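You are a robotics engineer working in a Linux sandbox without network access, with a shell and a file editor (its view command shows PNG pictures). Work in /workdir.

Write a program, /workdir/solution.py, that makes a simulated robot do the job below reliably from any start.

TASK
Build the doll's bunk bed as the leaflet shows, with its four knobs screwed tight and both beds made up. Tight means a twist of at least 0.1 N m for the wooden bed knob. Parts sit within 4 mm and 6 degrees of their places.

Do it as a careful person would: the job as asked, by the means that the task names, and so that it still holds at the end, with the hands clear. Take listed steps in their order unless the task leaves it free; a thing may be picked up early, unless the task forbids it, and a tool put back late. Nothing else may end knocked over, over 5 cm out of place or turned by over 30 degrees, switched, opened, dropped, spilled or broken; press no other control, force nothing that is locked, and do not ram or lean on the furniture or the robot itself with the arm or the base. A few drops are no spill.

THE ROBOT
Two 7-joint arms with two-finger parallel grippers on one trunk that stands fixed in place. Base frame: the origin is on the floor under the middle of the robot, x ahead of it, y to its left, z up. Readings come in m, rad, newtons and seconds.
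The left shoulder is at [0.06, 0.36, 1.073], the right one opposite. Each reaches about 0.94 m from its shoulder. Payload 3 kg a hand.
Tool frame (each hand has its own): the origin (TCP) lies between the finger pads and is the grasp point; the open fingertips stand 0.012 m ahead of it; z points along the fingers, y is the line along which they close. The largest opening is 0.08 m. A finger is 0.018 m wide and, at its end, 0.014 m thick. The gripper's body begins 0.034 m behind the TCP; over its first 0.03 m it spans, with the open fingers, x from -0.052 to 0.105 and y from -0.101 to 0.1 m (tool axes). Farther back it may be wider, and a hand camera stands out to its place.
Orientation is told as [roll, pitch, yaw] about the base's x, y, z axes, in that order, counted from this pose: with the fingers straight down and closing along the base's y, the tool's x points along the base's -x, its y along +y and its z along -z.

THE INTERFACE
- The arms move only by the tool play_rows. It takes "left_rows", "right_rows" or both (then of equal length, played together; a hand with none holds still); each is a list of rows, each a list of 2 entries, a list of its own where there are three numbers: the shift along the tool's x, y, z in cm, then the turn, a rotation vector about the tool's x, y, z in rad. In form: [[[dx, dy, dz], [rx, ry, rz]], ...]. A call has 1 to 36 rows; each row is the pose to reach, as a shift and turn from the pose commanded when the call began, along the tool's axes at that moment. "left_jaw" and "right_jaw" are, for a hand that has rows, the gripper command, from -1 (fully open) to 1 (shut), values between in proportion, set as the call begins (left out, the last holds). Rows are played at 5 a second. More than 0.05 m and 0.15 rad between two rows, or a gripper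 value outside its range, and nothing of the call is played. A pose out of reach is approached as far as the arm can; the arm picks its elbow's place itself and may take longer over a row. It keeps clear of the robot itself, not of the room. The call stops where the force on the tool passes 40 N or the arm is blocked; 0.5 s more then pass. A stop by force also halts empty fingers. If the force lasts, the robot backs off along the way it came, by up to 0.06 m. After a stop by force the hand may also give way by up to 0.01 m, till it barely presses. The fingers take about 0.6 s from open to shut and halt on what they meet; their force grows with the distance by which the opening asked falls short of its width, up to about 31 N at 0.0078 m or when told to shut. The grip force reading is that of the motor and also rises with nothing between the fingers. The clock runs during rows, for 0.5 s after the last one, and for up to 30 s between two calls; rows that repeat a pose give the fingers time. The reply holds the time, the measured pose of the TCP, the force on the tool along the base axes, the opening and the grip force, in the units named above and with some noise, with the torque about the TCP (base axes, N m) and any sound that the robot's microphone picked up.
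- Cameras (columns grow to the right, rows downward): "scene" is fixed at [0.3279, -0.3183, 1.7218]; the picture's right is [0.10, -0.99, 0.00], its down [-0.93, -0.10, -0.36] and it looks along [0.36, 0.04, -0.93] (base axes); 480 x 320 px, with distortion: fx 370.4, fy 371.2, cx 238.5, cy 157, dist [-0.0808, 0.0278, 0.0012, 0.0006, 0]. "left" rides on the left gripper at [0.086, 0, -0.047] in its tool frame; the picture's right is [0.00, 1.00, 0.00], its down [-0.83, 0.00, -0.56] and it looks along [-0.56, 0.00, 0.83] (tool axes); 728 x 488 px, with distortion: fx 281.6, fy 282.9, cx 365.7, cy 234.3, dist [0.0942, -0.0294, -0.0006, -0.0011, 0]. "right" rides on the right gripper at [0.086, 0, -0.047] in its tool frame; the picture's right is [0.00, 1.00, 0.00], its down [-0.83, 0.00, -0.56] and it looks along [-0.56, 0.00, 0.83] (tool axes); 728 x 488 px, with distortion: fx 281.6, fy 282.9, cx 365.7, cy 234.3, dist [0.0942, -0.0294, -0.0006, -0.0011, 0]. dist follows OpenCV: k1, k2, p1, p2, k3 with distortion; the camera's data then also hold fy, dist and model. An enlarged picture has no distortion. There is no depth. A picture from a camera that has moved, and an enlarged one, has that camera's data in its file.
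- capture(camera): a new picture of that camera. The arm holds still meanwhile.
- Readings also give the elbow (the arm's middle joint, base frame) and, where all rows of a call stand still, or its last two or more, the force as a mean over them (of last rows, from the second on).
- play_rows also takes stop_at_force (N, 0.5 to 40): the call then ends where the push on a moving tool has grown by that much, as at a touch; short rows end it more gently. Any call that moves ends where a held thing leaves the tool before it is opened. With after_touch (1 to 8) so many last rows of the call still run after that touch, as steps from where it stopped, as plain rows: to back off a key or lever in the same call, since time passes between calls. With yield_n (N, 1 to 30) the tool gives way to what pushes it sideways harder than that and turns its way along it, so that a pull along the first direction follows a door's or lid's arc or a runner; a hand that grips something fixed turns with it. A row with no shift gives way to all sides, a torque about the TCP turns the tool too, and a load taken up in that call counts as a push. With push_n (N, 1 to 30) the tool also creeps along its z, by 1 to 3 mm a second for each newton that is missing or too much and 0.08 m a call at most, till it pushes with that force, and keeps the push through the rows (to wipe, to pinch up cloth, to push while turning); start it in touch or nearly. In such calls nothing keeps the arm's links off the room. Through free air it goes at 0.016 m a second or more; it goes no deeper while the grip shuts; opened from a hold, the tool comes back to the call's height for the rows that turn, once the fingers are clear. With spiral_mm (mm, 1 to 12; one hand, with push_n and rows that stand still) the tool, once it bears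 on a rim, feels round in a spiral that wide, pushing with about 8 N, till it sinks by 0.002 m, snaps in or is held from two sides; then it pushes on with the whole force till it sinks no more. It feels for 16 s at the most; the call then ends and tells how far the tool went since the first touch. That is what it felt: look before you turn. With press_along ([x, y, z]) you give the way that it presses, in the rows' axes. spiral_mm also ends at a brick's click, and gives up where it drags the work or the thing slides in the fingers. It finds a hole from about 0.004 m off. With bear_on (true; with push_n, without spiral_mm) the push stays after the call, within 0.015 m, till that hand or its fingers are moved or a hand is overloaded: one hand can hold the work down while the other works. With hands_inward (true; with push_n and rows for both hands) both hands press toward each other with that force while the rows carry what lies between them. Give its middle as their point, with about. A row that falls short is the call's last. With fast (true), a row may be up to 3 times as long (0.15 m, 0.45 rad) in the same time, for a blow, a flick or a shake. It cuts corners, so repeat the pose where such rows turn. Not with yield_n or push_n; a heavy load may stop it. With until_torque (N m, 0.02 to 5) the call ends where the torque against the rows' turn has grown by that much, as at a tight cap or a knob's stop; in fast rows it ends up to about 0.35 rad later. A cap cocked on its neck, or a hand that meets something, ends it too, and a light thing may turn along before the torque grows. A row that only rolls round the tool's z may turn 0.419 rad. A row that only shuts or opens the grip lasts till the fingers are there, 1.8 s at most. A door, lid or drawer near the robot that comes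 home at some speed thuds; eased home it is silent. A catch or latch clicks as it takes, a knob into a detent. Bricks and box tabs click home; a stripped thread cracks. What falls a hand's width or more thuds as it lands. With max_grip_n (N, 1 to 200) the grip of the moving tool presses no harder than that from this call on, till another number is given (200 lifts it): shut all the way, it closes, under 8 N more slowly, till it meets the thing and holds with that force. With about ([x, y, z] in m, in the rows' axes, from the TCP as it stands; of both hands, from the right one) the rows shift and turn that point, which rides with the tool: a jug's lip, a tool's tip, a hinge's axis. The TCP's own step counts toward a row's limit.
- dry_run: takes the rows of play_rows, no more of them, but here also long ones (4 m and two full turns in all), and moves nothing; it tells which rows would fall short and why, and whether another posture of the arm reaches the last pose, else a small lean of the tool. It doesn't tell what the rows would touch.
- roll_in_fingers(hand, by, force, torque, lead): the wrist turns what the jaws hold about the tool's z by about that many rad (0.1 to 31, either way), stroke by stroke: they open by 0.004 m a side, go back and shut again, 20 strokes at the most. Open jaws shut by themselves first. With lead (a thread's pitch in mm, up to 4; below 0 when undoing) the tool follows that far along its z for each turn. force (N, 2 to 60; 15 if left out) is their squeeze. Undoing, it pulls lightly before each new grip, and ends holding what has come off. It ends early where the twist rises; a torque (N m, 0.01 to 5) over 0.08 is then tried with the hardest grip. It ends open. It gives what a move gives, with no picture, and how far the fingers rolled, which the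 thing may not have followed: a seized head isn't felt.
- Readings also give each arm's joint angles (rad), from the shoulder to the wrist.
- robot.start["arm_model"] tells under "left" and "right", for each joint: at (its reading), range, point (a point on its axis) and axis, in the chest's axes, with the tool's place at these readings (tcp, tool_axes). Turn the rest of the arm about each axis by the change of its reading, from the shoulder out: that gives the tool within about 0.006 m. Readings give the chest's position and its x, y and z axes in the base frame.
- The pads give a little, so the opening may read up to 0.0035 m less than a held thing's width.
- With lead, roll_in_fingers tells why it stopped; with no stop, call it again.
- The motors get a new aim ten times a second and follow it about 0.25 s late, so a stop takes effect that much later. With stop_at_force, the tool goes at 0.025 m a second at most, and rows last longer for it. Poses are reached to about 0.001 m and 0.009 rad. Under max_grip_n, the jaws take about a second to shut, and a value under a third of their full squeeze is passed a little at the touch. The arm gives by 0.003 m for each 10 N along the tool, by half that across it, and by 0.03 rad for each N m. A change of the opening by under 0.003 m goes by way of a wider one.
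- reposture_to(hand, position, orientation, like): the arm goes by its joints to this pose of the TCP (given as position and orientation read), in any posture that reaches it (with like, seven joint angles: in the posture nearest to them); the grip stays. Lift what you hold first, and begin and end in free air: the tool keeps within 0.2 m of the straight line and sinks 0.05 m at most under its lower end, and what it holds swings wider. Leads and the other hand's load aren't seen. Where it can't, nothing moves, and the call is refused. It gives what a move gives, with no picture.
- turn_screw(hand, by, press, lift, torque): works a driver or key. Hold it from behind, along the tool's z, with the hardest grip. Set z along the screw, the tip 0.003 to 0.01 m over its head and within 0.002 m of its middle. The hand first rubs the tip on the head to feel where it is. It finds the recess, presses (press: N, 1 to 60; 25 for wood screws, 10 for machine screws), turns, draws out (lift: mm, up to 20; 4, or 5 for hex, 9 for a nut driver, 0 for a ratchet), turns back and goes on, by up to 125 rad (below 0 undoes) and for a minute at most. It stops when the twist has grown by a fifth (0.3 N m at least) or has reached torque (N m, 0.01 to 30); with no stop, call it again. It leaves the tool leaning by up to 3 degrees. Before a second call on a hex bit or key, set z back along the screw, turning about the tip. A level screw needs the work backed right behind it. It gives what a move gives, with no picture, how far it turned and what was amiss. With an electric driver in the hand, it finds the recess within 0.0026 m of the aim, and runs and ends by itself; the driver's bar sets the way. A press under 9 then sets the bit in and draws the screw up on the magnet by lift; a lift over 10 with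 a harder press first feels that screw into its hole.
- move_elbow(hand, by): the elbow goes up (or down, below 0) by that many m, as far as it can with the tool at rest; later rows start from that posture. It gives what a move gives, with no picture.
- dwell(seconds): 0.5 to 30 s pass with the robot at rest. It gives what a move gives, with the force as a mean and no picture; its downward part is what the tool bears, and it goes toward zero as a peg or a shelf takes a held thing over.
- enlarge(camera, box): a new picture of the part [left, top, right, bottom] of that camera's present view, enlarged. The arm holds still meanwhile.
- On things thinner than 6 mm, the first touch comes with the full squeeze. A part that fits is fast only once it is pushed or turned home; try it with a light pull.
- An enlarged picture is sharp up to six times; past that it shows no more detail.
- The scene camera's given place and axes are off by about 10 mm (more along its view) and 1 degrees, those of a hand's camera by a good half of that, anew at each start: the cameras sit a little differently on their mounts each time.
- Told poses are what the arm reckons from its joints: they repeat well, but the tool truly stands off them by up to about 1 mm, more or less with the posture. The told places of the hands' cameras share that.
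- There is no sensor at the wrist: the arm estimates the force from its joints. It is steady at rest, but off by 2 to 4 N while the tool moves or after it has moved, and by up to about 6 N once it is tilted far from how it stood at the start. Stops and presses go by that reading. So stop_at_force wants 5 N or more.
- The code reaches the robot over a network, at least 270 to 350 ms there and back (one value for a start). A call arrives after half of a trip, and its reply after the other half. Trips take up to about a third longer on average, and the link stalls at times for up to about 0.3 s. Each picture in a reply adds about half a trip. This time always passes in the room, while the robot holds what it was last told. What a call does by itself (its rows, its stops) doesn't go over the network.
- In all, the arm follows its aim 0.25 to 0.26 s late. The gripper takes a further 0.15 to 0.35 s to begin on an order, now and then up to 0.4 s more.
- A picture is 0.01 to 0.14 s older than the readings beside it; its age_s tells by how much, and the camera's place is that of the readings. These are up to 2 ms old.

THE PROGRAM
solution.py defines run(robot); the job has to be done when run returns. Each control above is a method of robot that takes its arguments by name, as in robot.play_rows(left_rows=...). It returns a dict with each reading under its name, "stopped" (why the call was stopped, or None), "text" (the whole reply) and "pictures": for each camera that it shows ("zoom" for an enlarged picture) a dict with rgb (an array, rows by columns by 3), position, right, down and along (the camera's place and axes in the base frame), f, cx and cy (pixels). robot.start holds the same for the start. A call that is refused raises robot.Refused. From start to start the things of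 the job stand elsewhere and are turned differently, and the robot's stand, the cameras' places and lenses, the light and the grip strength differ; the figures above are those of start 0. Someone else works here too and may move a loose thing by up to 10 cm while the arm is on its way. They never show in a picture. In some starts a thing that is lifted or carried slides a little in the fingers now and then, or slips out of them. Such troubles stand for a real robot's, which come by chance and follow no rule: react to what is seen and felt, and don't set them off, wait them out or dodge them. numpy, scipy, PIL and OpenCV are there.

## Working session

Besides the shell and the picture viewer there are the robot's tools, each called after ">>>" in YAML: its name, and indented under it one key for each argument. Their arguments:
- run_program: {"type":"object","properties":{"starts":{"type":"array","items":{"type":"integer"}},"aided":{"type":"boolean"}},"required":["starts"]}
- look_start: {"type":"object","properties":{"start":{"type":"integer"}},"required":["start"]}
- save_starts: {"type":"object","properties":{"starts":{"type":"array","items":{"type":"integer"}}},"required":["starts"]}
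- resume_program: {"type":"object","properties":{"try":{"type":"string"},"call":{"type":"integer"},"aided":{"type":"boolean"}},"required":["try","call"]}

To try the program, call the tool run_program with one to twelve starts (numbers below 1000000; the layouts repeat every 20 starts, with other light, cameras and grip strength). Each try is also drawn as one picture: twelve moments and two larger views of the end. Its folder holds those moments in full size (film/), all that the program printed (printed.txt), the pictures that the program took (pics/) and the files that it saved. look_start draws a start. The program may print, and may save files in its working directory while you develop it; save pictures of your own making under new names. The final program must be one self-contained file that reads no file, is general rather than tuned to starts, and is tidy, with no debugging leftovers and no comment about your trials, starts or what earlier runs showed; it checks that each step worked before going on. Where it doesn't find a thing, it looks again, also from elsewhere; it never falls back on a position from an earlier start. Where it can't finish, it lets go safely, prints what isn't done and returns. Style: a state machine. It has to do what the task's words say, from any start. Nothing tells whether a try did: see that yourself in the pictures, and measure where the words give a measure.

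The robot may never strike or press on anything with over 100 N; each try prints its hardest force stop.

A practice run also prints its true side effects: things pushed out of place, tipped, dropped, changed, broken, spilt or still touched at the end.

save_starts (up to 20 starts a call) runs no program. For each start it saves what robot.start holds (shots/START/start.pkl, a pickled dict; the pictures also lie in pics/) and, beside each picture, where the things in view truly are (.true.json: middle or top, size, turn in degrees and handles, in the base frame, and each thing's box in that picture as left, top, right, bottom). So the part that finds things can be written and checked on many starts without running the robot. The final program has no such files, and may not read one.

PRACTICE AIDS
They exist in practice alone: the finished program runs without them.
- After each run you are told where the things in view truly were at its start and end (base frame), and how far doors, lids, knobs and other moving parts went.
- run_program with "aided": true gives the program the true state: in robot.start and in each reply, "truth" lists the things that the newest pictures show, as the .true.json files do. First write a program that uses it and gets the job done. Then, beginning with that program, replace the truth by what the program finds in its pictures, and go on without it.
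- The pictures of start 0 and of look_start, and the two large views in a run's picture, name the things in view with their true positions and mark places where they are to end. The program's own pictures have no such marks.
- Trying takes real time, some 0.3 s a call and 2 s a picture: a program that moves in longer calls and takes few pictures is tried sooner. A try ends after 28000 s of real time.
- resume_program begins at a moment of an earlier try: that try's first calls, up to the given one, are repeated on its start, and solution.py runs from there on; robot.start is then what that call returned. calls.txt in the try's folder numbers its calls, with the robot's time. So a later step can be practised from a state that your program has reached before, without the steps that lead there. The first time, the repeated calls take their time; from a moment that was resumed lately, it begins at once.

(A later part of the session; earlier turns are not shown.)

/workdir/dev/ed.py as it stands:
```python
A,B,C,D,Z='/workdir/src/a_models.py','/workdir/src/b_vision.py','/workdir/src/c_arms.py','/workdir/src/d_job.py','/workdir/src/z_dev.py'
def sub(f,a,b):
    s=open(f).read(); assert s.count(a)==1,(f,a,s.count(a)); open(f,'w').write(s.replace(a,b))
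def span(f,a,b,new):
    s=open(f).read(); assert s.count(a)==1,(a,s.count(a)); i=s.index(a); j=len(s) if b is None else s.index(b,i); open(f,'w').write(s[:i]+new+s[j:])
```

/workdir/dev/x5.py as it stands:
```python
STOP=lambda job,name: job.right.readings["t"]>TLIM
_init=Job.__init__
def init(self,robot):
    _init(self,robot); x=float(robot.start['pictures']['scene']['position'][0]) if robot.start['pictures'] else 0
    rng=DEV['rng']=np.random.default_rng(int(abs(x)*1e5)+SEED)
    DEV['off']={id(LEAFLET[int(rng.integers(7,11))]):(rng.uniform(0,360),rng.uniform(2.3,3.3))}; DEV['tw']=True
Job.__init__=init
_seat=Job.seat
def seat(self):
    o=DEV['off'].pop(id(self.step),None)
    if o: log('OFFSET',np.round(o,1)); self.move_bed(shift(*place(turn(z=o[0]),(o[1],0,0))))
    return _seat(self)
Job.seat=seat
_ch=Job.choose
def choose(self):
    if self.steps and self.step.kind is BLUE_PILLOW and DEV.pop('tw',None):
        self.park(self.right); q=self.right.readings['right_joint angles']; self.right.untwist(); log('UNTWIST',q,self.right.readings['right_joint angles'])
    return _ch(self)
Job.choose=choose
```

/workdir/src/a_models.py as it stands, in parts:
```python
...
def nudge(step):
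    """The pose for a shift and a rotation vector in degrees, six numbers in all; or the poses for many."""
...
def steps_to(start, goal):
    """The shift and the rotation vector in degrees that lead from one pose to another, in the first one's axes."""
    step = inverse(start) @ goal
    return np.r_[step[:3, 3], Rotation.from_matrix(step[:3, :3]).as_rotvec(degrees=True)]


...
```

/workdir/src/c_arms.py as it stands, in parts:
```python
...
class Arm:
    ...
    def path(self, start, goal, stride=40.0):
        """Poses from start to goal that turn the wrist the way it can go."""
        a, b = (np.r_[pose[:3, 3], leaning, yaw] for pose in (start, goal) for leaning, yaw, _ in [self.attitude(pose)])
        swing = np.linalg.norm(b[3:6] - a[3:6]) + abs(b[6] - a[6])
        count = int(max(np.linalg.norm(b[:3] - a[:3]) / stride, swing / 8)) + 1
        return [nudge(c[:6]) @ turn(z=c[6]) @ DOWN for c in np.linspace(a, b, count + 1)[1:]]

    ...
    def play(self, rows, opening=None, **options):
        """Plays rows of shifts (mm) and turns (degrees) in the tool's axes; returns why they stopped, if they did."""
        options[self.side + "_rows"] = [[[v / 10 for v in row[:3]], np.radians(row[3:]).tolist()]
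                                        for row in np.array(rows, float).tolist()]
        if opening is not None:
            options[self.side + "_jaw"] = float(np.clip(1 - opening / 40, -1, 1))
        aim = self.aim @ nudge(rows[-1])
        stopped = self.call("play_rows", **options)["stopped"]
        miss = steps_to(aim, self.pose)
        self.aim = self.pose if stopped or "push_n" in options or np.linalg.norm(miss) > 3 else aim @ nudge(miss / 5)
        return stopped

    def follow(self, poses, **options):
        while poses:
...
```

```bash
cd /workdir && python dev/mock.py 2>&1 | head -30 | cut -c1-130
```

```text
<bound method Job.choose of <__main__.Job object at 0x7ff81d1fc2f0>>
   #223 t=547.4 r 20 {} [117.59  40.82 185.6 ] wr 10 q7 1.548 w 32.1 g 0.1 F [0.2, 1.2, -0.3] Tz -0.03   
   #224 t=547.4 r 12 {} [130.36  27.64 183.75] wr 90 q7 1.548 w 32.1 g 0.1 F [0.2, 1.2, -0.3] Tz -0.03   
   #225 t=547.4 l 19 {'left_jaw': 1.0} [-83.89  41.59 177.93] wr 38 q7 -0.054 w 0.0 g 20.0 F [0.2, 0.5, 1.9] Tz -0.02   
   #226 t=547.4 l 11 {'stop_at_force': 6} [-83.89  41.59 143.35] wr 38 q7 -0.054 w 0.0 g 20.0 F [0.2, 0.5, 1.9] Tz -0.02
   #227 t=547.4 l 6 {'push_n': 10, 'bear_on': True} [-83.89  41.59 143.35] wr 38 q7 -0.054 w 0.0 g 20.0 F [0.2, 0.5, 1.9
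   #228 t=547.4 r 8 {'right_jaw': 0.05} [ 86.97  -7.62 174.98] wr 136 q7 1.548 w 38.0 g 0 F [0.2, 1.2, -0.3] Tz -0.03   
   #229 t=547.4 r 1 {} [ 86.97  -7.62 170.98] wr 136 q7 1.548 w 38.0 g 0 F [0.2, 1.2, -0.3] Tz -0.03   
   #230 t=547.4 r 6 {'stop_at_force': 8.0} [ 86.97  -7.62 147.25] wr 136 q7 1.548 w 38.0 g 0 F [0.2, 1.2, -0.3] Tz -0.03
   #231 t=547.4 r 5 {'right_jaw': 0.2} [ 86.97  -7.62 149.25] wr 136 q7 1.548 w 32.0 g 0 F [0.2, 1.2, -0.3] Tz -0.03   
   #232 t=547.4 r 1 {} [ 86.97  -7.62 147.25] wr 136 q7 1.548 w 32.0 g 0 F [0.2, 1.2, -0.3] Tz -0.03   
   #233 t=547.4 r 1 {'max_grip_n': 8, 'right_jaw': 1.0} [ 86.97  -7.62 147.25] wr 136 q7 1.548 w 21.3 g 20.0 F [0.2, 1.2
   #234 t=547.4 r 12 {} [ 86.97  -7.62 146.49] wr -136 q7 1.548 w 21.3 g 20.0 F [0.2, 1.2, -0.3] Tz -0.03   
   #235 t=547.4 r 16 {'right_jaw': 0.2} [ 86.97  -7.62 148.49] wr 136 q7 1.548 w 32.0 g 0 F [0.2, 1.2, -0.3] Tz -0.03   
   #236 t=547.4 r 1 {} [ 86.97  -7.62 147.25] wr 136 q7 1.548 w 32.0 g 0 F [0.2, 1.2, -0.3] Tz -0.03   
   #237 t=547.4 r 1 {'max_grip_n': 8, 'right_jaw': 1.0} [ 86.97  -7.62 147.25] wr 136 q7 1.548 w 21.3 g 20.0 F [0.2, 1.2
   #238 t=547.4 r 12 {} [ 86.97  -7.62 146.49] wr -136 q7 1.548 w 21.3 g 20.0 F [0.2, 1.2, -0.3] Tz -0.03   
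   #239 t=547.4 r 16 {'right_jaw': 0.2} [ 86.97  -7.62 148.49] wr 136 q7 1.548 w 32.0 g 0 F [0.2, 1.2, -0.3] Tz -0.03   
   #240 t=547.4 r 1 {} [ 86.97  -7.62 147.25] wr 136 q7 1.548 w 32.0 g 0 F [0.2, 1.2, -0.3] Tz -0.03   
   #241 t=547.4 r 1 {'max_grip_n': 8, 'right_jaw': 1.0} [ 86.97  -7.62 147.25] wr 136 q7 1.548 w 21.3 g 20.0 F [0.2, 1.2
   #242 t=547.4 r 12 {} [ 86.97  -7.62 146.49] wr -136 q7 1.548 w 21.3 g 20.0 F [0.2, 1.2, -0.3] Tz -0.03   
   #243 t=547.4 r 16 {'right_jaw': 0.2} [ 86.97  -7.62 148.49] wr 136 q7 1.548 w 32.0 g 0 F [0.2, 1.2, -0.3] Tz -0.03   
   #244 t=547.4 r 1 {} [ 86.97  -7.62 147.25] wr 136 q7 1.548 w 32.0 g 0 F [0.2, 1.2, -0.3] Tz -0.03   
   #245 t=547.4 r 1 {'max_grip_n': 8, 'right_jaw': 1.0} [ 86.97  -7.62 147.25] wr 136 q7 1.548 w 21.3 g 20.0 F [0.2, 1.2
   #246 t=547.4 r 12 {} [ 86.97  -7.62 146.49] wr -136 q7 1.548 w 21.3 g 20.0 F [0.2, 1.2, -0.3] Tz -0.03   
   #247 t=547.4 r 12 {'right_jaw': 0.2} [ 86.97  -7.62 148.49] wr 30 q7 1.548 w 32.0 g 0 F [0.2, 1.2, -0.3] Tz -0.03   
   #248 t=547.4 r 1 {} [ 86.97  -7.62 147.25] wr 30 q7 1.548 w 32.0 g 0 F [0.2, 1.2, -0.3] Tz -0.03   
   #249 t=547.4 r 1 {'max_grip_n': 28, 'right_jaw': 1.0} [ 86.97  -7.62 147.25] wr 30 q7 1.548 w 21.3 g 20.0 F [0.2, 1.2
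   #250 t=547.4 r 11 {} [ 86.97  -7.62 148.15] wr 110 q7 1.548 w 21.3 g 20.0 F [0.2, 1.2, -0.3] Tz -0.03   
   #251 t=547.4 r 3 {} [ 86.97  -7.62 148.15] wr 105 q7 1.548 w 21.3 g 20.0 F [0.2, 1.2, -0.3] Tz -0.03   
```

```bash
cd /workdir && cat > /tmp/e5.py <<'E'
import sys; sys.path.insert(0,'dev')
from ed import *
span(C,"        miss = steps_to(aim, self.pose)","        return stopped\n\n    def follow","""        miss = steps_to(aim, self.pose)     # a small one is the arm's own scatter, which says little about its aim
        self.aim = aim @ nudge(miss if stopped or "push_n" in options else miss * np.clip(np.abs(miss) / 3, 0.2, 1))
""")
E
python /tmp/e5.py; sed -n '/def play/,/def move/p' src/c_arms.py; ./build.sh dev "$(printf 'SEED=0; TLIM=1600\n'; cat dev/x5.py)"; cp -r src src_025
```

```text
    def play(self, rows, opening=None, **options):
        """Plays rows of shifts (mm) and turns (degrees) in the tool's axes; returns why they stopped, if they did."""
        options[self.side + "_rows"] = [[[v / 10 for v in row[:3]], np.radians(row[3:]).tolist()]
                                        for row in np.array(rows, float).tolist()]
        if opening is not None:
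            options[self.side + "_jaw"] = float(np.clip(1 - opening / 40, -1, 1))
        aim = self.aim @ nudge(rows[-1])
        stopped = self.call("play_rows", **options)["stopped"]
        miss = steps_to(aim, self.pose)     # a small one is the arm's own scatter, which says little about its aim
        self.aim = aim @ nudge(miss if stopped or "push_n" in options else miss * np.clip(np.abs(miss) / 3, 0.2, 1))
        return stopped

    def follow(self, poses, **options):
        while poses:
            rows = []
            for pose in poses[:36]:
                rows.append(steps_to(self.aim, pose))
                if np.linalg.norm(rows[-1][3:]) > 150:
                    break
            stopped = self.play(rows, **options)
            if stopped:
                return stopped
            poses = poses[len(rows):]
            if poses:
                poses = self.path(self.aim, poses[0]) + poses[1:]
        return None

    def move(self, *waypoints, stride=40.0, **options):
```

>>> run_program:
  starts: [64,65,66,67,68,69,70,71,72,73,74,75]
  aided: true

```text
start 64: the program ran to its end; ended at 1254 s after 503 calls; force stops 0; side effects: none; picture: runs/025_start64/film.png
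truly, at the start (base frame, m): upper bunk frame middle [0.898, -0.339, 0.737], turned -45.0 degrees; bed post middle [0.488, 0.099, 0.788], turned -45.0 degrees; bed post middle [0.53, 0.057, 0.788], turned -45.0 degrees; bed post middle [0.573, 0.014, 0.788], turned -45.0 degrees; bed post middle [0.615, -0.028, 0.788], turned -45.0 degrees; doll mattress middle [0.795, -0.392, 0.74], turned -45.0 degrees; blue doll pillow middle [0.885, -0.482, 0.737], turned -45.0 degrees; doll mattress middle [0.728, -0.46, 0.74], turned -45.0 degrees; purple doll pillow middle [0.818, -0.549, 0.737], turned -45.0 degrees; guard rail middle [0.467, -0.156, 0.749], turned -45.0 degrees; bunk ladder middle [0.368, -0.064, 0.798], turned -45.0 degrees; wooden bed knob middle [0.438, 0.049, 0.739], turned -45.0 degrees; wooden bed knob middle [0.481, 0.007, 0.739], turned -45.0 degrees; wooden bed knob middle [0.523, -0.035, 0.739], turned -45.0 degrees; wooden bed knob middle [0.566, -0.078, 0.739], turned -45.0 degrees; green project board middle [0.647, -0.223, 0.738], turned -45.0 degrees
truly, at the end (base frame, m): upper bunk frame middle [0.673, -0.2, 0.852], turned -46.0 degrees; bed post middle [0.584, -0.162, 0.811], turned -50.0 degrees; bed post middle [0.706, -0.291, 0.811], turned -46.0 degrees; bed post middle [0.64, -0.11, 0.811], turned -47.0 degrees; bed post middle [0.762, -0.239, 0.811], turned -47.0 degrees; doll mattress middle [0.673, -0.201, 0.761], turned -46.0 degrees; blue doll pillow middle [0.635, -0.158, 0.78], turned -46.0 degrees; doll mattress middle [0.673, -0.2, 0.86], turned -46.0 degrees; purple doll pillow middle [0.633, -0.159, 0.879], turned -47.0 degrees; guard rail middle [0.631, -0.207, 0.869], turned -46.0 degrees; bunk ladder middle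 [0.68, -0.267, 0.798], turned -46.0 degrees; wooden bed knob middle [0.762, -0.239, 0.87], turned -112.0 degrees; wooden bed knob middle [0.706, -0.291, 0.87], turned -110.0 degrees; wooden bed knob middle [0.584, -0.162, 0.87], turned -58.0 degrees; wooden bed knob middle [0.64, -0.11, 0.87], turned -35.0 degrees
approach: the mattress is not where it was
seat: the knob does not go in
align: the bed is not where it was
align: the bed is not where it was
The bunk bed is built.
t 1253.7 calls 503 cpu 84

start 65: the program ran to its end; ended at 1228 s after 494 calls; force stops 0; side effects: none; picture: runs/025_start65/film.png
truly, at the start (base frame, m): upper bunk frame middle [0.898, -0.339, 0.737], turned -45.0 degrees; bed post middle [0.488, 0.099, 0.788], turned -45.0 degrees; bed post middle [0.53, 0.057, 0.788], turned -45.0 degrees; bed post middle [0.573, 0.014, 0.788], turned -45.0 degrees; bed post middle [0.615, -0.028, 0.788], turned -45.0 degrees; doll mattress middle [0.795, -0.392, 0.74], turned -45.0 degrees; blue doll pillow middle [0.885, -0.482, 0.737], turned -45.0 degrees; doll mattress middle [0.728, -0.46, 0.74], turned -45.0 degrees; purple doll pillow middle [0.818, -0.549, 0.737], turned -45.0 degrees; guard rail middle [0.467, -0.156, 0.749], turned -45.0 degrees; bunk ladder middle [0.368, -0.064, 0.798], turned -45.0 degrees; wooden bed knob middle [0.438, 0.049, 0.739], turned -45.0 degrees; wooden bed knob middle [0.481, 0.007, 0.739], turned -45.0 degrees; wooden bed knob middle [0.523, -0.035, 0.739], turned -45.0 degrees; wooden bed knob middle [0.566, -0.078, 0.739], turned -45.0 degrees; doll bunk leaflet middle [0.834, -0.009, 0.853], turned -47.0 degrees
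truly, at the end (base frame, m): upper bunk frame middle [0.669, -0.2, 0.852], turned -45.0 degrees; bed post middle [0.58, -0.163, 0.811], turned -41.0 degrees; bed post middle [0.705, -0.289, 0.811], turned -46.0 degrees; bed post middle [0.634, -0.11, 0.811], turned -46.0 degrees; bed post middle [0.76, -0.236, 0.811], turned -50.0 degrees; doll mattress middle [0.67, -0.2, 0.761], turned -45.0 degrees; blue doll pillow middle [0.63, -0.16, 0.78], turned -45.0 degrees; doll mattress middle [0.67, -0.199, 0.86], turned -45.0 degrees; purple doll pillow middle [0.628, -0.16, 0.879], turned -45.0 degrees; guard rail middle [0.628, -0.208, 0.869], turned -45.0 degrees; bunk ladder middle [0.68, -0.264, 0.798], turned -45.0 degrees; wooden bed knob middle [0.76, -0.236, 0.87], turned 147.0 degrees; wooden bed knob middle [0.705, -0.289, 0.87], turned -118.0 degrees; wooden bed knob middle [0.634, -0.11, 0.87], turned -127.0 degrees; wooden bed knob middle [0.58, -0.163, 0.87], turned -3.0 degrees
seat: the knob does not go in
seat: the knob does not go in
The bunk bed is built.
t 1227.6 calls 494 cpu 70

start 66: the program ran to its end; ended at 1192 s after 464 calls; force stops 0; side effects: none; picture: runs/025_start66/film.png
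truly, at the start (base frame, m): upper bunk frame middle [0.898, -0.339, 0.737], turned -45.0 degrees; bed post middle [0.488, 0.099, 0.788], turned -45.0 degrees; bed post middle [0.53, 0.057, 0.788], turned -45.0 degrees; bed post middle [0.573, 0.014, 0.788], turned -45.0 degrees; bed post middle [0.615, -0.028, 0.788], turned -45.0 degrees; doll mattress middle [0.795, -0.392, 0.74], turned -45.0 degrees; blue doll pillow middle [0.885, -0.482, 0.737], turned -45.0 degrees; doll mattress middle [0.728, -0.46, 0.74], turned -45.0 degrees; purple doll pillow middle [0.818, -0.549, 0.737], turned -45.0 degrees; guard rail middle [0.467, -0.156, 0.749], turned -45.0 degrees; bunk ladder middle [0.368, -0.064, 0.798], turned -45.0 degrees; wooden bed knob middle [0.438, 0.049, 0.739], turned -45.0 degrees; wooden bed knob middle [0.481, 0.007, 0.739], turned -45.0 degrees; wooden bed knob middle [0.523, -0.035, 0.739], turned -45.0 degrees; wooden bed knob middle [0.566, -0.078, 0.739], turned -45.0 degrees; doll bunk leaflet middle [0.83, -0.005, 0.853], turned -44.0 degrees
truly, at the end (base frame, m): upper bunk frame middle [0.671, -0.205, 0.852], turned -51.0 degrees; bed post middle [0.586, -0.16, 0.811], turned -52.0 degrees; bed post middle [0.696, -0.298, 0.811], turned -55.0 degrees; bed post middle [0.645, -0.112, 0.811], turned -52.0 degrees; bed post middle [0.756, -0.251, 0.811], turned -52.0 degrees; doll mattress middle [0.67, -0.205, 0.761], turned -51.0 degrees; blue doll pillow middle [0.635, -0.163, 0.78], turned -51.0 degrees; doll mattress middle [0.67, -0.206, 0.86], turned -51.0 degrees; purple doll pillow middle [0.635, -0.16, 0.879], turned -51.0 degrees; guard rail middle [0.629, -0.208, 0.869], turned -51.0 degrees; bunk ladder middle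 [0.673, -0.271, 0.798], turned -51.0 degrees; wooden bed knob middle [0.756, -0.251, 0.87], turned -116.0 degrees; wooden bed knob middle [0.696, -0.298, 0.87], turned 64.0 degrees; wooden bed knob middle [0.645, -0.112, 0.87], turned -131.0 degrees; wooden bed knob middle [0.586, -0.16, 0.87], turned 11.0 degrees
The bunk bed is built.
t 1191.7 calls 464 cpu 67

start 67: the program ran to its end; ended at 1254 s after 498 calls; force stops 0; side effects: none; picture: runs/025_start67/film.png
truly, at the start (base frame, m): upper bunk frame middle [0.898, -0.339, 0.737], turned -45.0 degrees; bed post middle [0.488, 0.099, 0.788], turned -45.0 degrees; bed post middle [0.53, 0.057, 0.788], turned -45.0 degrees; bed post middle [0.573, 0.014, 0.788], turned -45.0 degrees; bed post middle [0.615, -0.028, 0.788], turned -45.0 degrees; doll mattress middle [0.795, -0.392, 0.74], turned -45.0 degrees; blue doll pillow middle [0.885, -0.482, 0.737], turned -45.0 degrees; doll mattress middle [0.728, -0.46, 0.74], turned -45.0 degrees; purple doll pillow middle [0.818, -0.549, 0.737], turned -45.0 degrees; guard rail middle [0.467, -0.156, 0.749], turned -45.0 degrees; bunk ladder middle [0.368, -0.064, 0.798], turned -45.0 degrees; wooden bed knob middle [0.438, 0.049, 0.739], turned -45.0 degrees; wooden bed knob middle [0.481, 0.007, 0.739], turned -45.0 degrees; wooden bed knob middle [0.523, -0.035, 0.739], turned -45.0 degrees; wooden bed knob middle [0.566, -0.078, 0.739], turned -45.0 degrees; green project board middle [0.647, -0.223, 0.738], turned -45.0 degrees
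truly, at the end (base frame, m): upper bunk frame middle [0.672, -0.206, 0.852], turned -48.0 degrees; bed post middle [0.584, -0.166, 0.811], turned -53.0 degrees; bed post middle [0.704, -0.297, 0.811], turned -49.0 degrees; bed post middle [0.641, -0.115, 0.811], turned -48.0 degrees; bed post middle [0.761, -0.246, 0.811], turned -48.0 degrees; doll mattress middle [0.671, -0.205, 0.761], turned -47.0 degrees; blue doll pillow middle [0.632, -0.163, 0.78], turned -47.0 degrees; doll mattress middle [0.671, -0.206, 0.86], turned -47.0 degrees; purple doll pillow middle [0.634, -0.163, 0.879], turned -48.0 degrees; guard rail middle [0.63, -0.212, 0.869], turned -48.0 degrees; bunk ladder middle [0.679, -0.271, 0.798], turned -48.0 degrees; wooden bed knob middle [0.761, -0.246, 0.87], turned -85.0 degrees; wooden bed knob middle [0.704, -0.297, 0.87], turned -124.0 degrees; wooden bed knob middle [0.641, -0.115, 0.87], turned -119.0 degrees; wooden bed knob middle [0.584, -0.166, 0.87], turned 11.0 degrees
carry: the right hand did not arrive: stopped in row 8 (right hand): the held thing left the tool; the commanded pose is now the measured one
seat: the knob does not go in
The bunk bed is built.
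t 1254.3 calls 498 cpu 84

start 68: the program ran to its end; ended at 1196 s after 478 calls; force stops 0; side effects: none; picture: runs/025_start68/film.png
truly, at the start (base frame, m): upper bunk frame middle [0.898, -0.339, 0.737], turned -45.0 degrees; bed post middle [0.488, 0.099, 0.788], turned -45.0 degrees; bed post middle [0.53, 0.057, 0.788], turned -45.0 degrees; bed post middle [0.573, 0.014, 0.788], turned -45.0 degrees; bed post middle [0.615, -0.028, 0.788], turned -45.0 degrees; doll mattress middle [0.795, -0.392, 0.74], turned -45.0 degrees; blue doll pillow middle [0.885, -0.482, 0.737], turned -45.0 degrees; doll mattress middle [0.728, -0.46, 0.74], turned -45.0 degrees; purple doll pillow middle [0.818, -0.549, 0.737], turned -45.0 degrees; guard rail middle [0.467, -0.156, 0.749], turned -45.0 degrees; bunk ladder middle [0.368, -0.064, 0.798], turned -45.0 degrees; wooden bed knob middle [0.438, 0.049, 0.739], turned -45.0 degrees; wooden bed knob middle [0.481, 0.007, 0.739], turned -45.0 degrees; wooden bed knob middle [0.523, -0.035, 0.739], turned -45.0 degrees; wooden bed knob middle [0.566, -0.078, 0.739], turned -45.0 degrees; doll bunk leaflet middle [0.857, -0.03, 0.853], turned -46.0 degrees
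truly, at the end (base frame, m): upper bunk frame middle [0.674, -0.204, 0.852], turned -46.0 degrees; bed post middle [0.586, -0.165, 0.811], turned -47.0 degrees; bed post middle [0.708, -0.294, 0.811], turned -47.0 degrees; bed post middle [0.641, -0.114, 0.811], turned -47.0 degrees; bed post middle [0.764, -0.242, 0.811], turned -47.0 degrees; doll mattress middle [0.674, -0.203, 0.761], turned -46.0 degrees; blue doll pillow middle [0.637, -0.162, 0.78], turned -46.0 degrees; doll mattress middle [0.674, -0.204, 0.86], turned -46.0 degrees; purple doll pillow middle [0.635, -0.162, 0.879], turned -47.0 degrees; guard rail middle [0.633, -0.211, 0.869], turned -47.0 degrees; bunk ladder middle [0.682, -0.27, 0.798], turned -47.0 degrees; wooden bed knob middle [0.764, -0.242, 0.87], turned -103.0 degrees; wooden bed knob middle [0.708, -0.294, 0.87], turned -122.0 degrees; wooden bed knob middle [0.641, -0.114, 0.87], turned -113.0 degrees; wooden bed knob middle [0.586, -0.165, 0.87], turned 20.0 degrees
seat: the knob does not go in
The bunk bed is built.
t 1196.3 calls 478 cpu 70

start 69: the program ran to its end; ended at 1137 s after 457 calls; force stops 0; side effects: none; picture: runs/025_start69/film.png
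truly, at the start (base frame, m): upper bunk frame middle [0.898, -0.339, 0.737], turned -45.0 degrees; bed post middle [0.488, 0.099, 0.788], turned -45.0 degrees; bed post middle [0.53, 0.057, 0.788], turned -45.0 degrees; bed post middle [0.573, 0.014, 0.788], turned -45.0 degrees; bed post middle [0.615, -0.028, 0.788], turned -45.0 degrees; doll mattress middle [0.795, -0.392, 0.74], turned -45.0 degrees; blue doll pillow middle [0.885, -0.482, 0.737], turned -45.0 degrees; doll mattress middle [0.728, -0.46, 0.74], turned -45.0 degrees; purple doll pillow middle [0.818, -0.549, 0.737], turned -45.0 degrees; guard rail middle [0.467, -0.156, 0.749], turned -45.0 degrees; bunk ladder middle [0.368, -0.064, 0.798], turned -45.0 degrees; wooden bed knob middle [0.438, 0.049, 0.739], turned -45.0 degrees; wooden bed knob middle [0.481, 0.007, 0.739], turned -45.0 degrees; wooden bed knob middle [0.523, -0.035, 0.739], turned -45.0 degrees; wooden bed knob middle [0.566, -0.078, 0.739], turned -45.0 degrees; doll bunk leaflet middle [0.873, -0.027, 0.853], turned -44.0 degrees
truly, at the end (base frame, m): upper bunk frame middle [0.67, -0.196, 0.852], turned -48.0 degrees; bed post middle [0.583, -0.155, 0.811], turned -52.0 degrees; bed post middle [0.702, -0.287, 0.811], turned -52.0 degrees; bed post middle [0.639, -0.104, 0.811], turned -48.0 degrees; bed post middle [0.759, -0.236, 0.811], turned -51.0 degrees; doll mattress middle [0.67, -0.195, 0.761], turned -47.0 degrees; blue doll pillow middle [0.634, -0.153, 0.78], turned -48.0 degrees; doll mattress middle [0.67, -0.196, 0.86], turned -48.0 degrees; purple doll pillow middle [0.632, -0.153, 0.879], turned -48.0 degrees; guard rail middle [0.628, -0.201, 0.869], turned -48.0 degrees; bunk ladder middle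 [0.677, -0.261, 0.798], turned -48.0 degrees; wooden bed knob middle [0.759, -0.236, 0.87], turned -150.0 degrees; wooden bed knob middle [0.702, -0.287, 0.87], turned -131.0 degrees; wooden bed knob middle [0.583, -0.155, 0.87], turned -9.0 degrees; wooden bed knob middle [0.639, -0.104, 0.87], turned -32.0 degrees
The bunk bed is built.
t 1136.7 calls 457 cpu 67

start 70: the program ran to its end; ended at 1041 s after 379 calls; force stops 0; side effects: none; picture: runs/025_start70/film.png
truly, at the start (base frame, m): upper bunk frame middle [0.898, -0.339, 0.737], turned -45.0 degrees; bed post middle [0.488, 0.099, 0.788], turned -45.0 degrees; bed post middle [0.53, 0.057, 0.788], turned -45.0 degrees; bed post middle [0.573, 0.014, 0.788], turned -45.0 degrees; bed post middle [0.615, -0.028, 0.788], turned -45.0 degrees; doll mattress middle [0.795, -0.392, 0.74], turned -45.0 degrees; blue doll pillow middle [0.885, -0.482, 0.737], turned -45.0 degrees; doll mattress middle [0.728, -0.46, 0.74], turned -45.0 degrees; purple doll pillow middle [0.818, -0.549, 0.737], turned -45.0 degrees; guard rail middle [0.467, -0.156, 0.749], turned -45.0 degrees; bunk ladder middle [0.368, -0.064, 0.798], turned -45.0 degrees; wooden bed knob middle [0.438, 0.049, 0.739], turned -45.0 degrees; wooden bed knob middle [0.481, 0.007, 0.739], turned -45.0 degrees; wooden bed knob middle [0.523, -0.035, 0.739], turned -45.0 degrees; wooden bed knob middle [0.566, -0.078, 0.739], turned -45.0 degrees; lower bunk frame middle [0.668, -0.202, 0.749], turned -45.0 degrees
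truly, at the end (base frame, m): upper bunk frame middle [0.671, -0.208, 0.852], turned -50.0 degrees; bed post middle [0.586, -0.163, 0.811], turned -54.0 degrees; bed post middle [0.699, -0.3, 0.811], turned -55.0 degrees; bed post middle [0.644, -0.114, 0.811], turned -54.0 degrees; bed post middle [0.758, -0.251, 0.811], turned -50.0 degrees; doll mattress middle [0.67, -0.207, 0.761], turned -50.0 degrees; blue doll pillow middle [0.635, -0.165, 0.78], turned -51.0 degrees; doll mattress middle [0.728, -0.46, 0.74], turned -45.0 degrees; purple doll pillow middle [0.818, -0.549, 0.737], turned -45.0 degrees; guard rail middle [0.467, -0.156, 0.749], turned -45.0 degrees; bunk ladder middle [0.368, -0.064, 0.798], turned -45.0 degrees; wooden bed knob middle [0.699, -0.3, 0.872], turned 180.0 degrees; wooden bed knob middle [0.644, -0.114, 0.872], turned 110.0 degrees; wooden bed knob middle [0.56, -0.16, 0.74], turned -77.0 degrees; wooden bed knob middle [0.586, -0.163, 0.872], turned -122.0 degrees
run_down: the knob slipped out of the fingers
clear_way: there is no way to take the knob
clear_way: there is no way to take the knob
clear_way: there is no way to take the knob
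clear_way: there is no way to take the knob
clear_way: there is no way to take the knob
clear_way: there is no way to take the knob
clear_way: there is no way to take the knob
clear_way: there is no way to take the knob
clear_way: there is no way to take the knob
Not done: knob, mattress, purple pillow, ladder, guard rail, tightening a knob, tightening a knob, tightening a knob
t 1041.1 calls 379 cpu 170

start 71: the program ran to its end; ended at 1162 s after 471 calls; force stops 0; side effects: none; picture: runs/025_start71/film.png
truly, at the start (base frame, m): upper bunk frame middle [0.898, -0.339, 0.737], turned -45.0 degrees; bed post middle [0.488, 0.099, 0.788], turned -45.0 degrees; bed post middle [0.53, 0.057, 0.788], turned -45.0 degrees; bed post middle [0.573, 0.014, 0.788], turned -45.0 degrees; bed post middle [0.615, -0.028, 0.788], turned -45.0 degrees; doll mattress middle [0.795, -0.392, 0.74], turned -45.0 degrees; blue doll pillow middle [0.885, -0.482, 0.737], turned -45.0 degrees; doll mattress middle [0.728, -0.46, 0.74], turned -45.0 degrees; purple doll pillow middle [0.818, -0.549, 0.737], turned -45.0 degrees; guard rail middle [0.467, -0.156, 0.749], turned -45.0 degrees; bunk ladder middle [0.368, -0.064, 0.798], turned -45.0 degrees; wooden bed knob middle [0.438, 0.049, 0.739], turned -45.0 degrees; wooden bed knob middle [0.481, 0.007, 0.739], turned -45.0 degrees; wooden bed knob middle [0.523, -0.035, 0.739], turned -45.0 degrees; wooden bed knob middle [0.566, -0.078, 0.739], turned -45.0 degrees; doll bunk leaflet middle [0.879, -0.04, 0.853], turned -44.0 degrees
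truly, at the end (base frame, m): upper bunk frame middle [0.672, -0.202, 0.852], turned -47.0 degrees; bed post middle [0.584, -0.164, 0.811], turned -47.0 degrees; bed post middle [0.706, -0.293, 0.811], turned -52.0 degrees; bed post middle [0.639, -0.112, 0.811], turned -47.0 degrees; bed post middle [0.761, -0.24, 0.811], turned -47.0 degrees; doll mattress middle [0.672, -0.202, 0.761], turned -46.0 degrees; blue doll pillow middle [0.633, -0.161, 0.78], turned -46.0 degrees; doll mattress middle [0.671, -0.203, 0.86], turned -47.0 degrees; purple doll pillow middle [0.633, -0.16, 0.879], turned -47.0 degrees; guard rail middle [0.63, -0.208, 0.869], turned -47.0 degrees; bunk ladder middle [0.68, -0.267, 0.798], turned -46.0 degrees; wooden bed knob middle [0.761, -0.24, 0.87], turned -106.0 degrees; wooden bed knob middle [0.706, -0.292, 0.87], turned -135.0 degrees; wooden bed knob middle [0.584, -0.164, 0.87], turned -62.0 degrees; wooden bed knob middle [0.639, -0.112, 0.87], turned -55.0 degrees
seat: the knob does not go in
The bunk bed is built.
t 1161.8 calls 471 cpu 71

start 72: the program ran to its end; ended at 1149 s after 478 calls; force stops 0; side effects: none; picture: runs/025_start72/film.png
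truly, at the start (base frame, m): upper bunk frame middle [0.898, -0.339, 0.737], turned -45.0 degrees; bed post middle [0.488, 0.099, 0.788], turned -45.0 degrees; bed post middle [0.53, 0.057, 0.788], turned -45.0 degrees; bed post middle [0.573, 0.014, 0.788], turned -45.0 degrees; bed post middle [0.615, -0.028, 0.788], turned -45.0 degrees; doll mattress middle [0.795, -0.392, 0.74], turned -45.0 degrees; blue doll pillow middle [0.885, -0.482, 0.737], turned -45.0 degrees; doll mattress middle [0.728, -0.46, 0.74], turned -45.0 degrees; purple doll pillow middle [0.818, -0.549, 0.737], turned -45.0 degrees; guard rail middle [0.467, -0.156, 0.749], turned -45.0 degrees; bunk ladder middle [0.368, -0.064, 0.798], turned -45.0 degrees; wooden bed knob middle [0.438, 0.049, 0.739], turned -45.0 degrees; wooden bed knob middle [0.481, 0.007, 0.739], turned -45.0 degrees; wooden bed knob middle [0.523, -0.035, 0.739], turned -45.0 degrees; wooden bed knob middle [0.566, -0.078, 0.739], turned -45.0 degrees; doll bunk leaflet middle [0.832, -0.012, 0.853], turned -45.0 degrees
truly, at the end (base frame, m): upper bunk frame middle [0.671, -0.201, 0.852], turned -47.0 degrees; bed post middle [0.583, -0.162, 0.811], turned -49.0 degrees; bed post middle [0.704, -0.292, 0.811], turned -47.0 degrees; bed post middle [0.639, -0.11, 0.811], turned -48.0 degrees; bed post middle [0.76, -0.24, 0.811], turned -47.0 degrees; doll mattress middle [0.671, -0.201, 0.761], turned -47.0 degrees; blue doll pillow middle [0.632, -0.158, 0.78], turned -47.0 degrees; doll mattress middle [0.671, -0.202, 0.86], turned -47.0 degrees; purple doll pillow middle [0.631, -0.159, 0.879], turned -47.0 degrees; guard rail middle [0.629, -0.207, 0.869], turned -47.0 degrees; bunk ladder middle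 [0.678, -0.268, 0.798], turned -47.0 degrees; wooden bed knob middle [0.76, -0.24, 0.87], turned -104.0 degrees; wooden bed knob middle [0.704, -0.292, 0.87], turned -122.0 degrees; wooden bed knob middle [0.639, -0.11, 0.87], turned -123.0 degrees; wooden bed knob middle [0.583, -0.162, 0.87], turned 15.0 degrees
approach: the mattress is not where it was
The bunk bed is built.
t 1148.6 calls 478 cpu 71

start 73: the program ran to its end; ended at 1166 s after 473 calls; force stops 0; side effects: none; picture: runs/025_start73/film.png
truly, at the start (base frame, m): upper bunk frame middle [0.898, -0.339, 0.737], turned -45.0 degrees; bed post middle [0.488, 0.099, 0.788], turned -45.0 degrees; bed post middle [0.53, 0.057, 0.788], turned -45.0 degrees; bed post middle [0.573, 0.014, 0.788], turned -45.0 degrees; bed post middle [0.615, -0.028, 0.788], turned -45.0 degrees; doll mattress middle [0.795, -0.392, 0.74], turned -45.0 degrees; blue doll pillow middle [0.885, -0.482, 0.737], turned -45.0 degrees; doll mattress middle [0.728, -0.46, 0.74], turned -45.0 degrees; purple doll pillow middle [0.818, -0.549, 0.737], turned -45.0 degrees; guard rail middle [0.467, -0.156, 0.749], turned -45.0 degrees; bunk ladder middle [0.368, -0.064, 0.798], turned -45.0 degrees; wooden bed knob middle [0.438, 0.049, 0.739], turned -45.0 degrees; wooden bed knob middle [0.481, 0.007, 0.739], turned -45.0 degrees; wooden bed knob middle [0.523, -0.035, 0.739], turned -45.0 degrees; wooden bed knob middle [0.566, -0.078, 0.739], turned -45.0 degrees; doll bunk leaflet middle [0.872, -0.028, 0.853], turned -43.0 degrees
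truly, at the end (base frame, m): upper bunk frame middle [0.672, -0.205, 0.852], turned -47.0 degrees; bed post middle [0.583, -0.167, 0.811], turned -44.0 degrees; bed post middle [0.705, -0.296, 0.811], turned -46.0 degrees; bed post middle [0.639, -0.115, 0.811], turned -47.0 degrees; bed post middle [0.761, -0.244, 0.811], turned -49.0 degrees; doll mattress middle [0.672, -0.205, 0.761], turned -46.0 degrees; blue doll pillow middle [0.635, -0.164, 0.78], turned -46.0 degrees; doll mattress middle [0.671, -0.205, 0.86], turned -47.0 degrees; purple doll pillow middle [0.632, -0.162, 0.879], turned -47.0 degrees; guard rail middle [0.63, -0.211, 0.869], turned -47.0 degrees; bunk ladder middle [0.679, -0.27, 0.798], turned -46.0 degrees; wooden bed knob middle [0.761, -0.244, 0.87], turned -107.0 degrees; wooden bed knob middle [0.705, -0.296, 0.87], turned -121.0 degrees; wooden bed knob middle [0.639, -0.115, 0.87], turned -118.0 degrees; wooden bed knob middle [0.583, -0.167, 0.87], turned 17.0 degrees
seat: the knob does not go in
The bunk bed is built.
t 1166.2 calls 473 cpu 69

start 74: the program ran to its end; ended at 1211 s after 477 calls; force stops 0; side effects: none; picture: runs/025_start74/film.png
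truly, at the start (base frame, m): upper bunk frame middle [0.898, -0.34, 0.737], turned -45.0 degrees; bed post middle [0.488, 0.099, 0.788], turned -45.0 degrees; bed post middle [0.53, 0.056, 0.788], turned -45.0 degrees; bed post middle [0.573, 0.014, 0.788], turned -45.0 degrees; bed post middle [0.615, -0.028, 0.788], turned -45.0 degrees; doll mattress middle [0.795, -0.393, 0.74], turned -45.0 degrees; blue doll pillow middle [0.885, -0.482, 0.737], turned -45.0 degrees; doll mattress middle [0.728, -0.46, 0.74], turned -45.0 degrees; purple doll pillow middle [0.818, -0.55, 0.737], turned -45.0 degrees; guard rail middle [0.467, -0.156, 0.749], turned -45.0 degrees; bunk ladder middle [0.368, -0.064, 0.798], turned -45.0 degrees; wooden bed knob middle [0.438, 0.049, 0.739], turned -45.0 degrees; wooden bed knob middle [0.481, 0.007, 0.739], turned -45.0 degrees; wooden bed knob middle [0.523, -0.035, 0.739], turned -45.0 degrees; wooden bed knob middle [0.566, -0.078, 0.739], turned -45.0 degrees; doll bunk leaflet middle [0.857, -0.037, 0.853], turned -44.0 degrees
truly, at the end (base frame, m): upper bunk frame middle [0.673, -0.202, 0.852], turned -46.0 degrees; bed post middle [0.584, -0.165, 0.811], turned -49.0 degrees; bed post middle [0.707, -0.293, 0.811], turned -46.0 degrees; bed post middle [0.639, -0.113, 0.811], turned -46.0 degrees; bed post middle [0.762, -0.24, 0.811], turned -46.0 degrees; doll mattress middle [0.672, -0.202, 0.761], turned -45.0 degrees; blue doll pillow middle [0.634, -0.162, 0.78], turned -46.0 degrees; doll mattress middle [0.672, -0.202, 0.86], turned -45.0 degrees; purple doll pillow middle [0.633, -0.161, 0.879], turned -46.0 degrees; guard rail middle [0.631, -0.209, 0.869], turned -46.0 degrees; bunk ladder middle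 [0.68, -0.267, 0.798], turned -46.0 degrees; wooden bed knob middle [0.762, -0.24, 0.87], turned -105.0 degrees; wooden bed knob middle [0.707, -0.293, 0.87], turned -124.0 degrees; wooden bed knob middle [0.584, -0.165, 0.87], turned -114.0 degrees; wooden bed knob middle [0.639, -0.113, 0.87], turned -47.0 degrees
seat: the knob does not go in
The bunk bed is built.
t 1211.1 calls 477 cpu 70

start 75: the program ran to its end; ended at 1177 s after 475 calls; force stops 0; side effects: none; picture: runs/025_start75/film.png
truly, at the start (base frame, m): upper bunk frame middle [0.898, -0.339, 0.737], turned -45.0 degrees; bed post middle [0.488, 0.099, 0.788], turned -45.0 degrees; bed post middle [0.53, 0.057, 0.788], turned -45.0 degrees; bed post middle [0.573, 0.014, 0.788], turned -45.0 degrees; bed post middle [0.615, -0.028, 0.788], turned -45.0 degrees; doll mattress middle [0.795, -0.392, 0.74], turned -45.0 degrees; blue doll pillow middle [0.885, -0.482, 0.737], turned -45.0 degrees; doll mattress middle [0.728, -0.46, 0.74], turned -45.0 degrees; purple doll pillow middle [0.818, -0.549, 0.737], turned -45.0 degrees; guard rail middle [0.467, -0.156, 0.749], turned -45.0 degrees; bunk ladder middle [0.368, -0.064, 0.798], turned -45.0 degrees; wooden bed knob middle [0.438, 0.049, 0.739], turned -45.0 degrees; wooden bed knob middle [0.481, 0.007, 0.739], turned -45.0 degrees; wooden bed knob middle [0.523, -0.035, 0.739], turned -45.0 degrees; wooden bed knob middle [0.566, -0.078, 0.739], turned -45.0 degrees; doll bunk leaflet middle [0.824, -0.005, 0.853], turned -47.0 degrees
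truly, at the end (base frame, m): upper bunk frame middle [0.67, -0.203, 0.852], turned -48.0 degrees; bed post middle [0.583, -0.162, 0.811], turned -48.0 degrees; bed post middle [0.701, -0.294, 0.811], turned -48.0 degrees; bed post middle [0.639, -0.111, 0.811], turned -47.0 degrees; bed post middle [0.758, -0.243, 0.811], turned -48.0 degrees; doll mattress middle [0.67, -0.203, 0.761], turned -47.0 degrees; blue doll pillow middle [0.633, -0.161, 0.78], turned -48.0 degrees; doll mattress middle [0.67, -0.203, 0.86], turned -47.0 degrees; purple doll pillow middle [0.631, -0.16, 0.879], turned -48.0 degrees; guard rail middle [0.628, -0.209, 0.869], turned -48.0 degrees; bunk ladder middle [0.676, -0.269, 0.798], turned -48.0 degrees; wooden bed knob middle [0.758, -0.243, 0.87], turned -112.0 degrees; wooden bed knob middle [0.701, -0.294, 0.87], turned -132.0 degrees; wooden bed knob middle [0.639, -0.111, 0.87], turned -130.0 degrees; wooden bed knob middle [0.583, -0.162, 0.87], turned 9.0 degrees
seat: the knob does not go in
The bunk bed is built.
t 1176.4 calls 475 cpu 69
```

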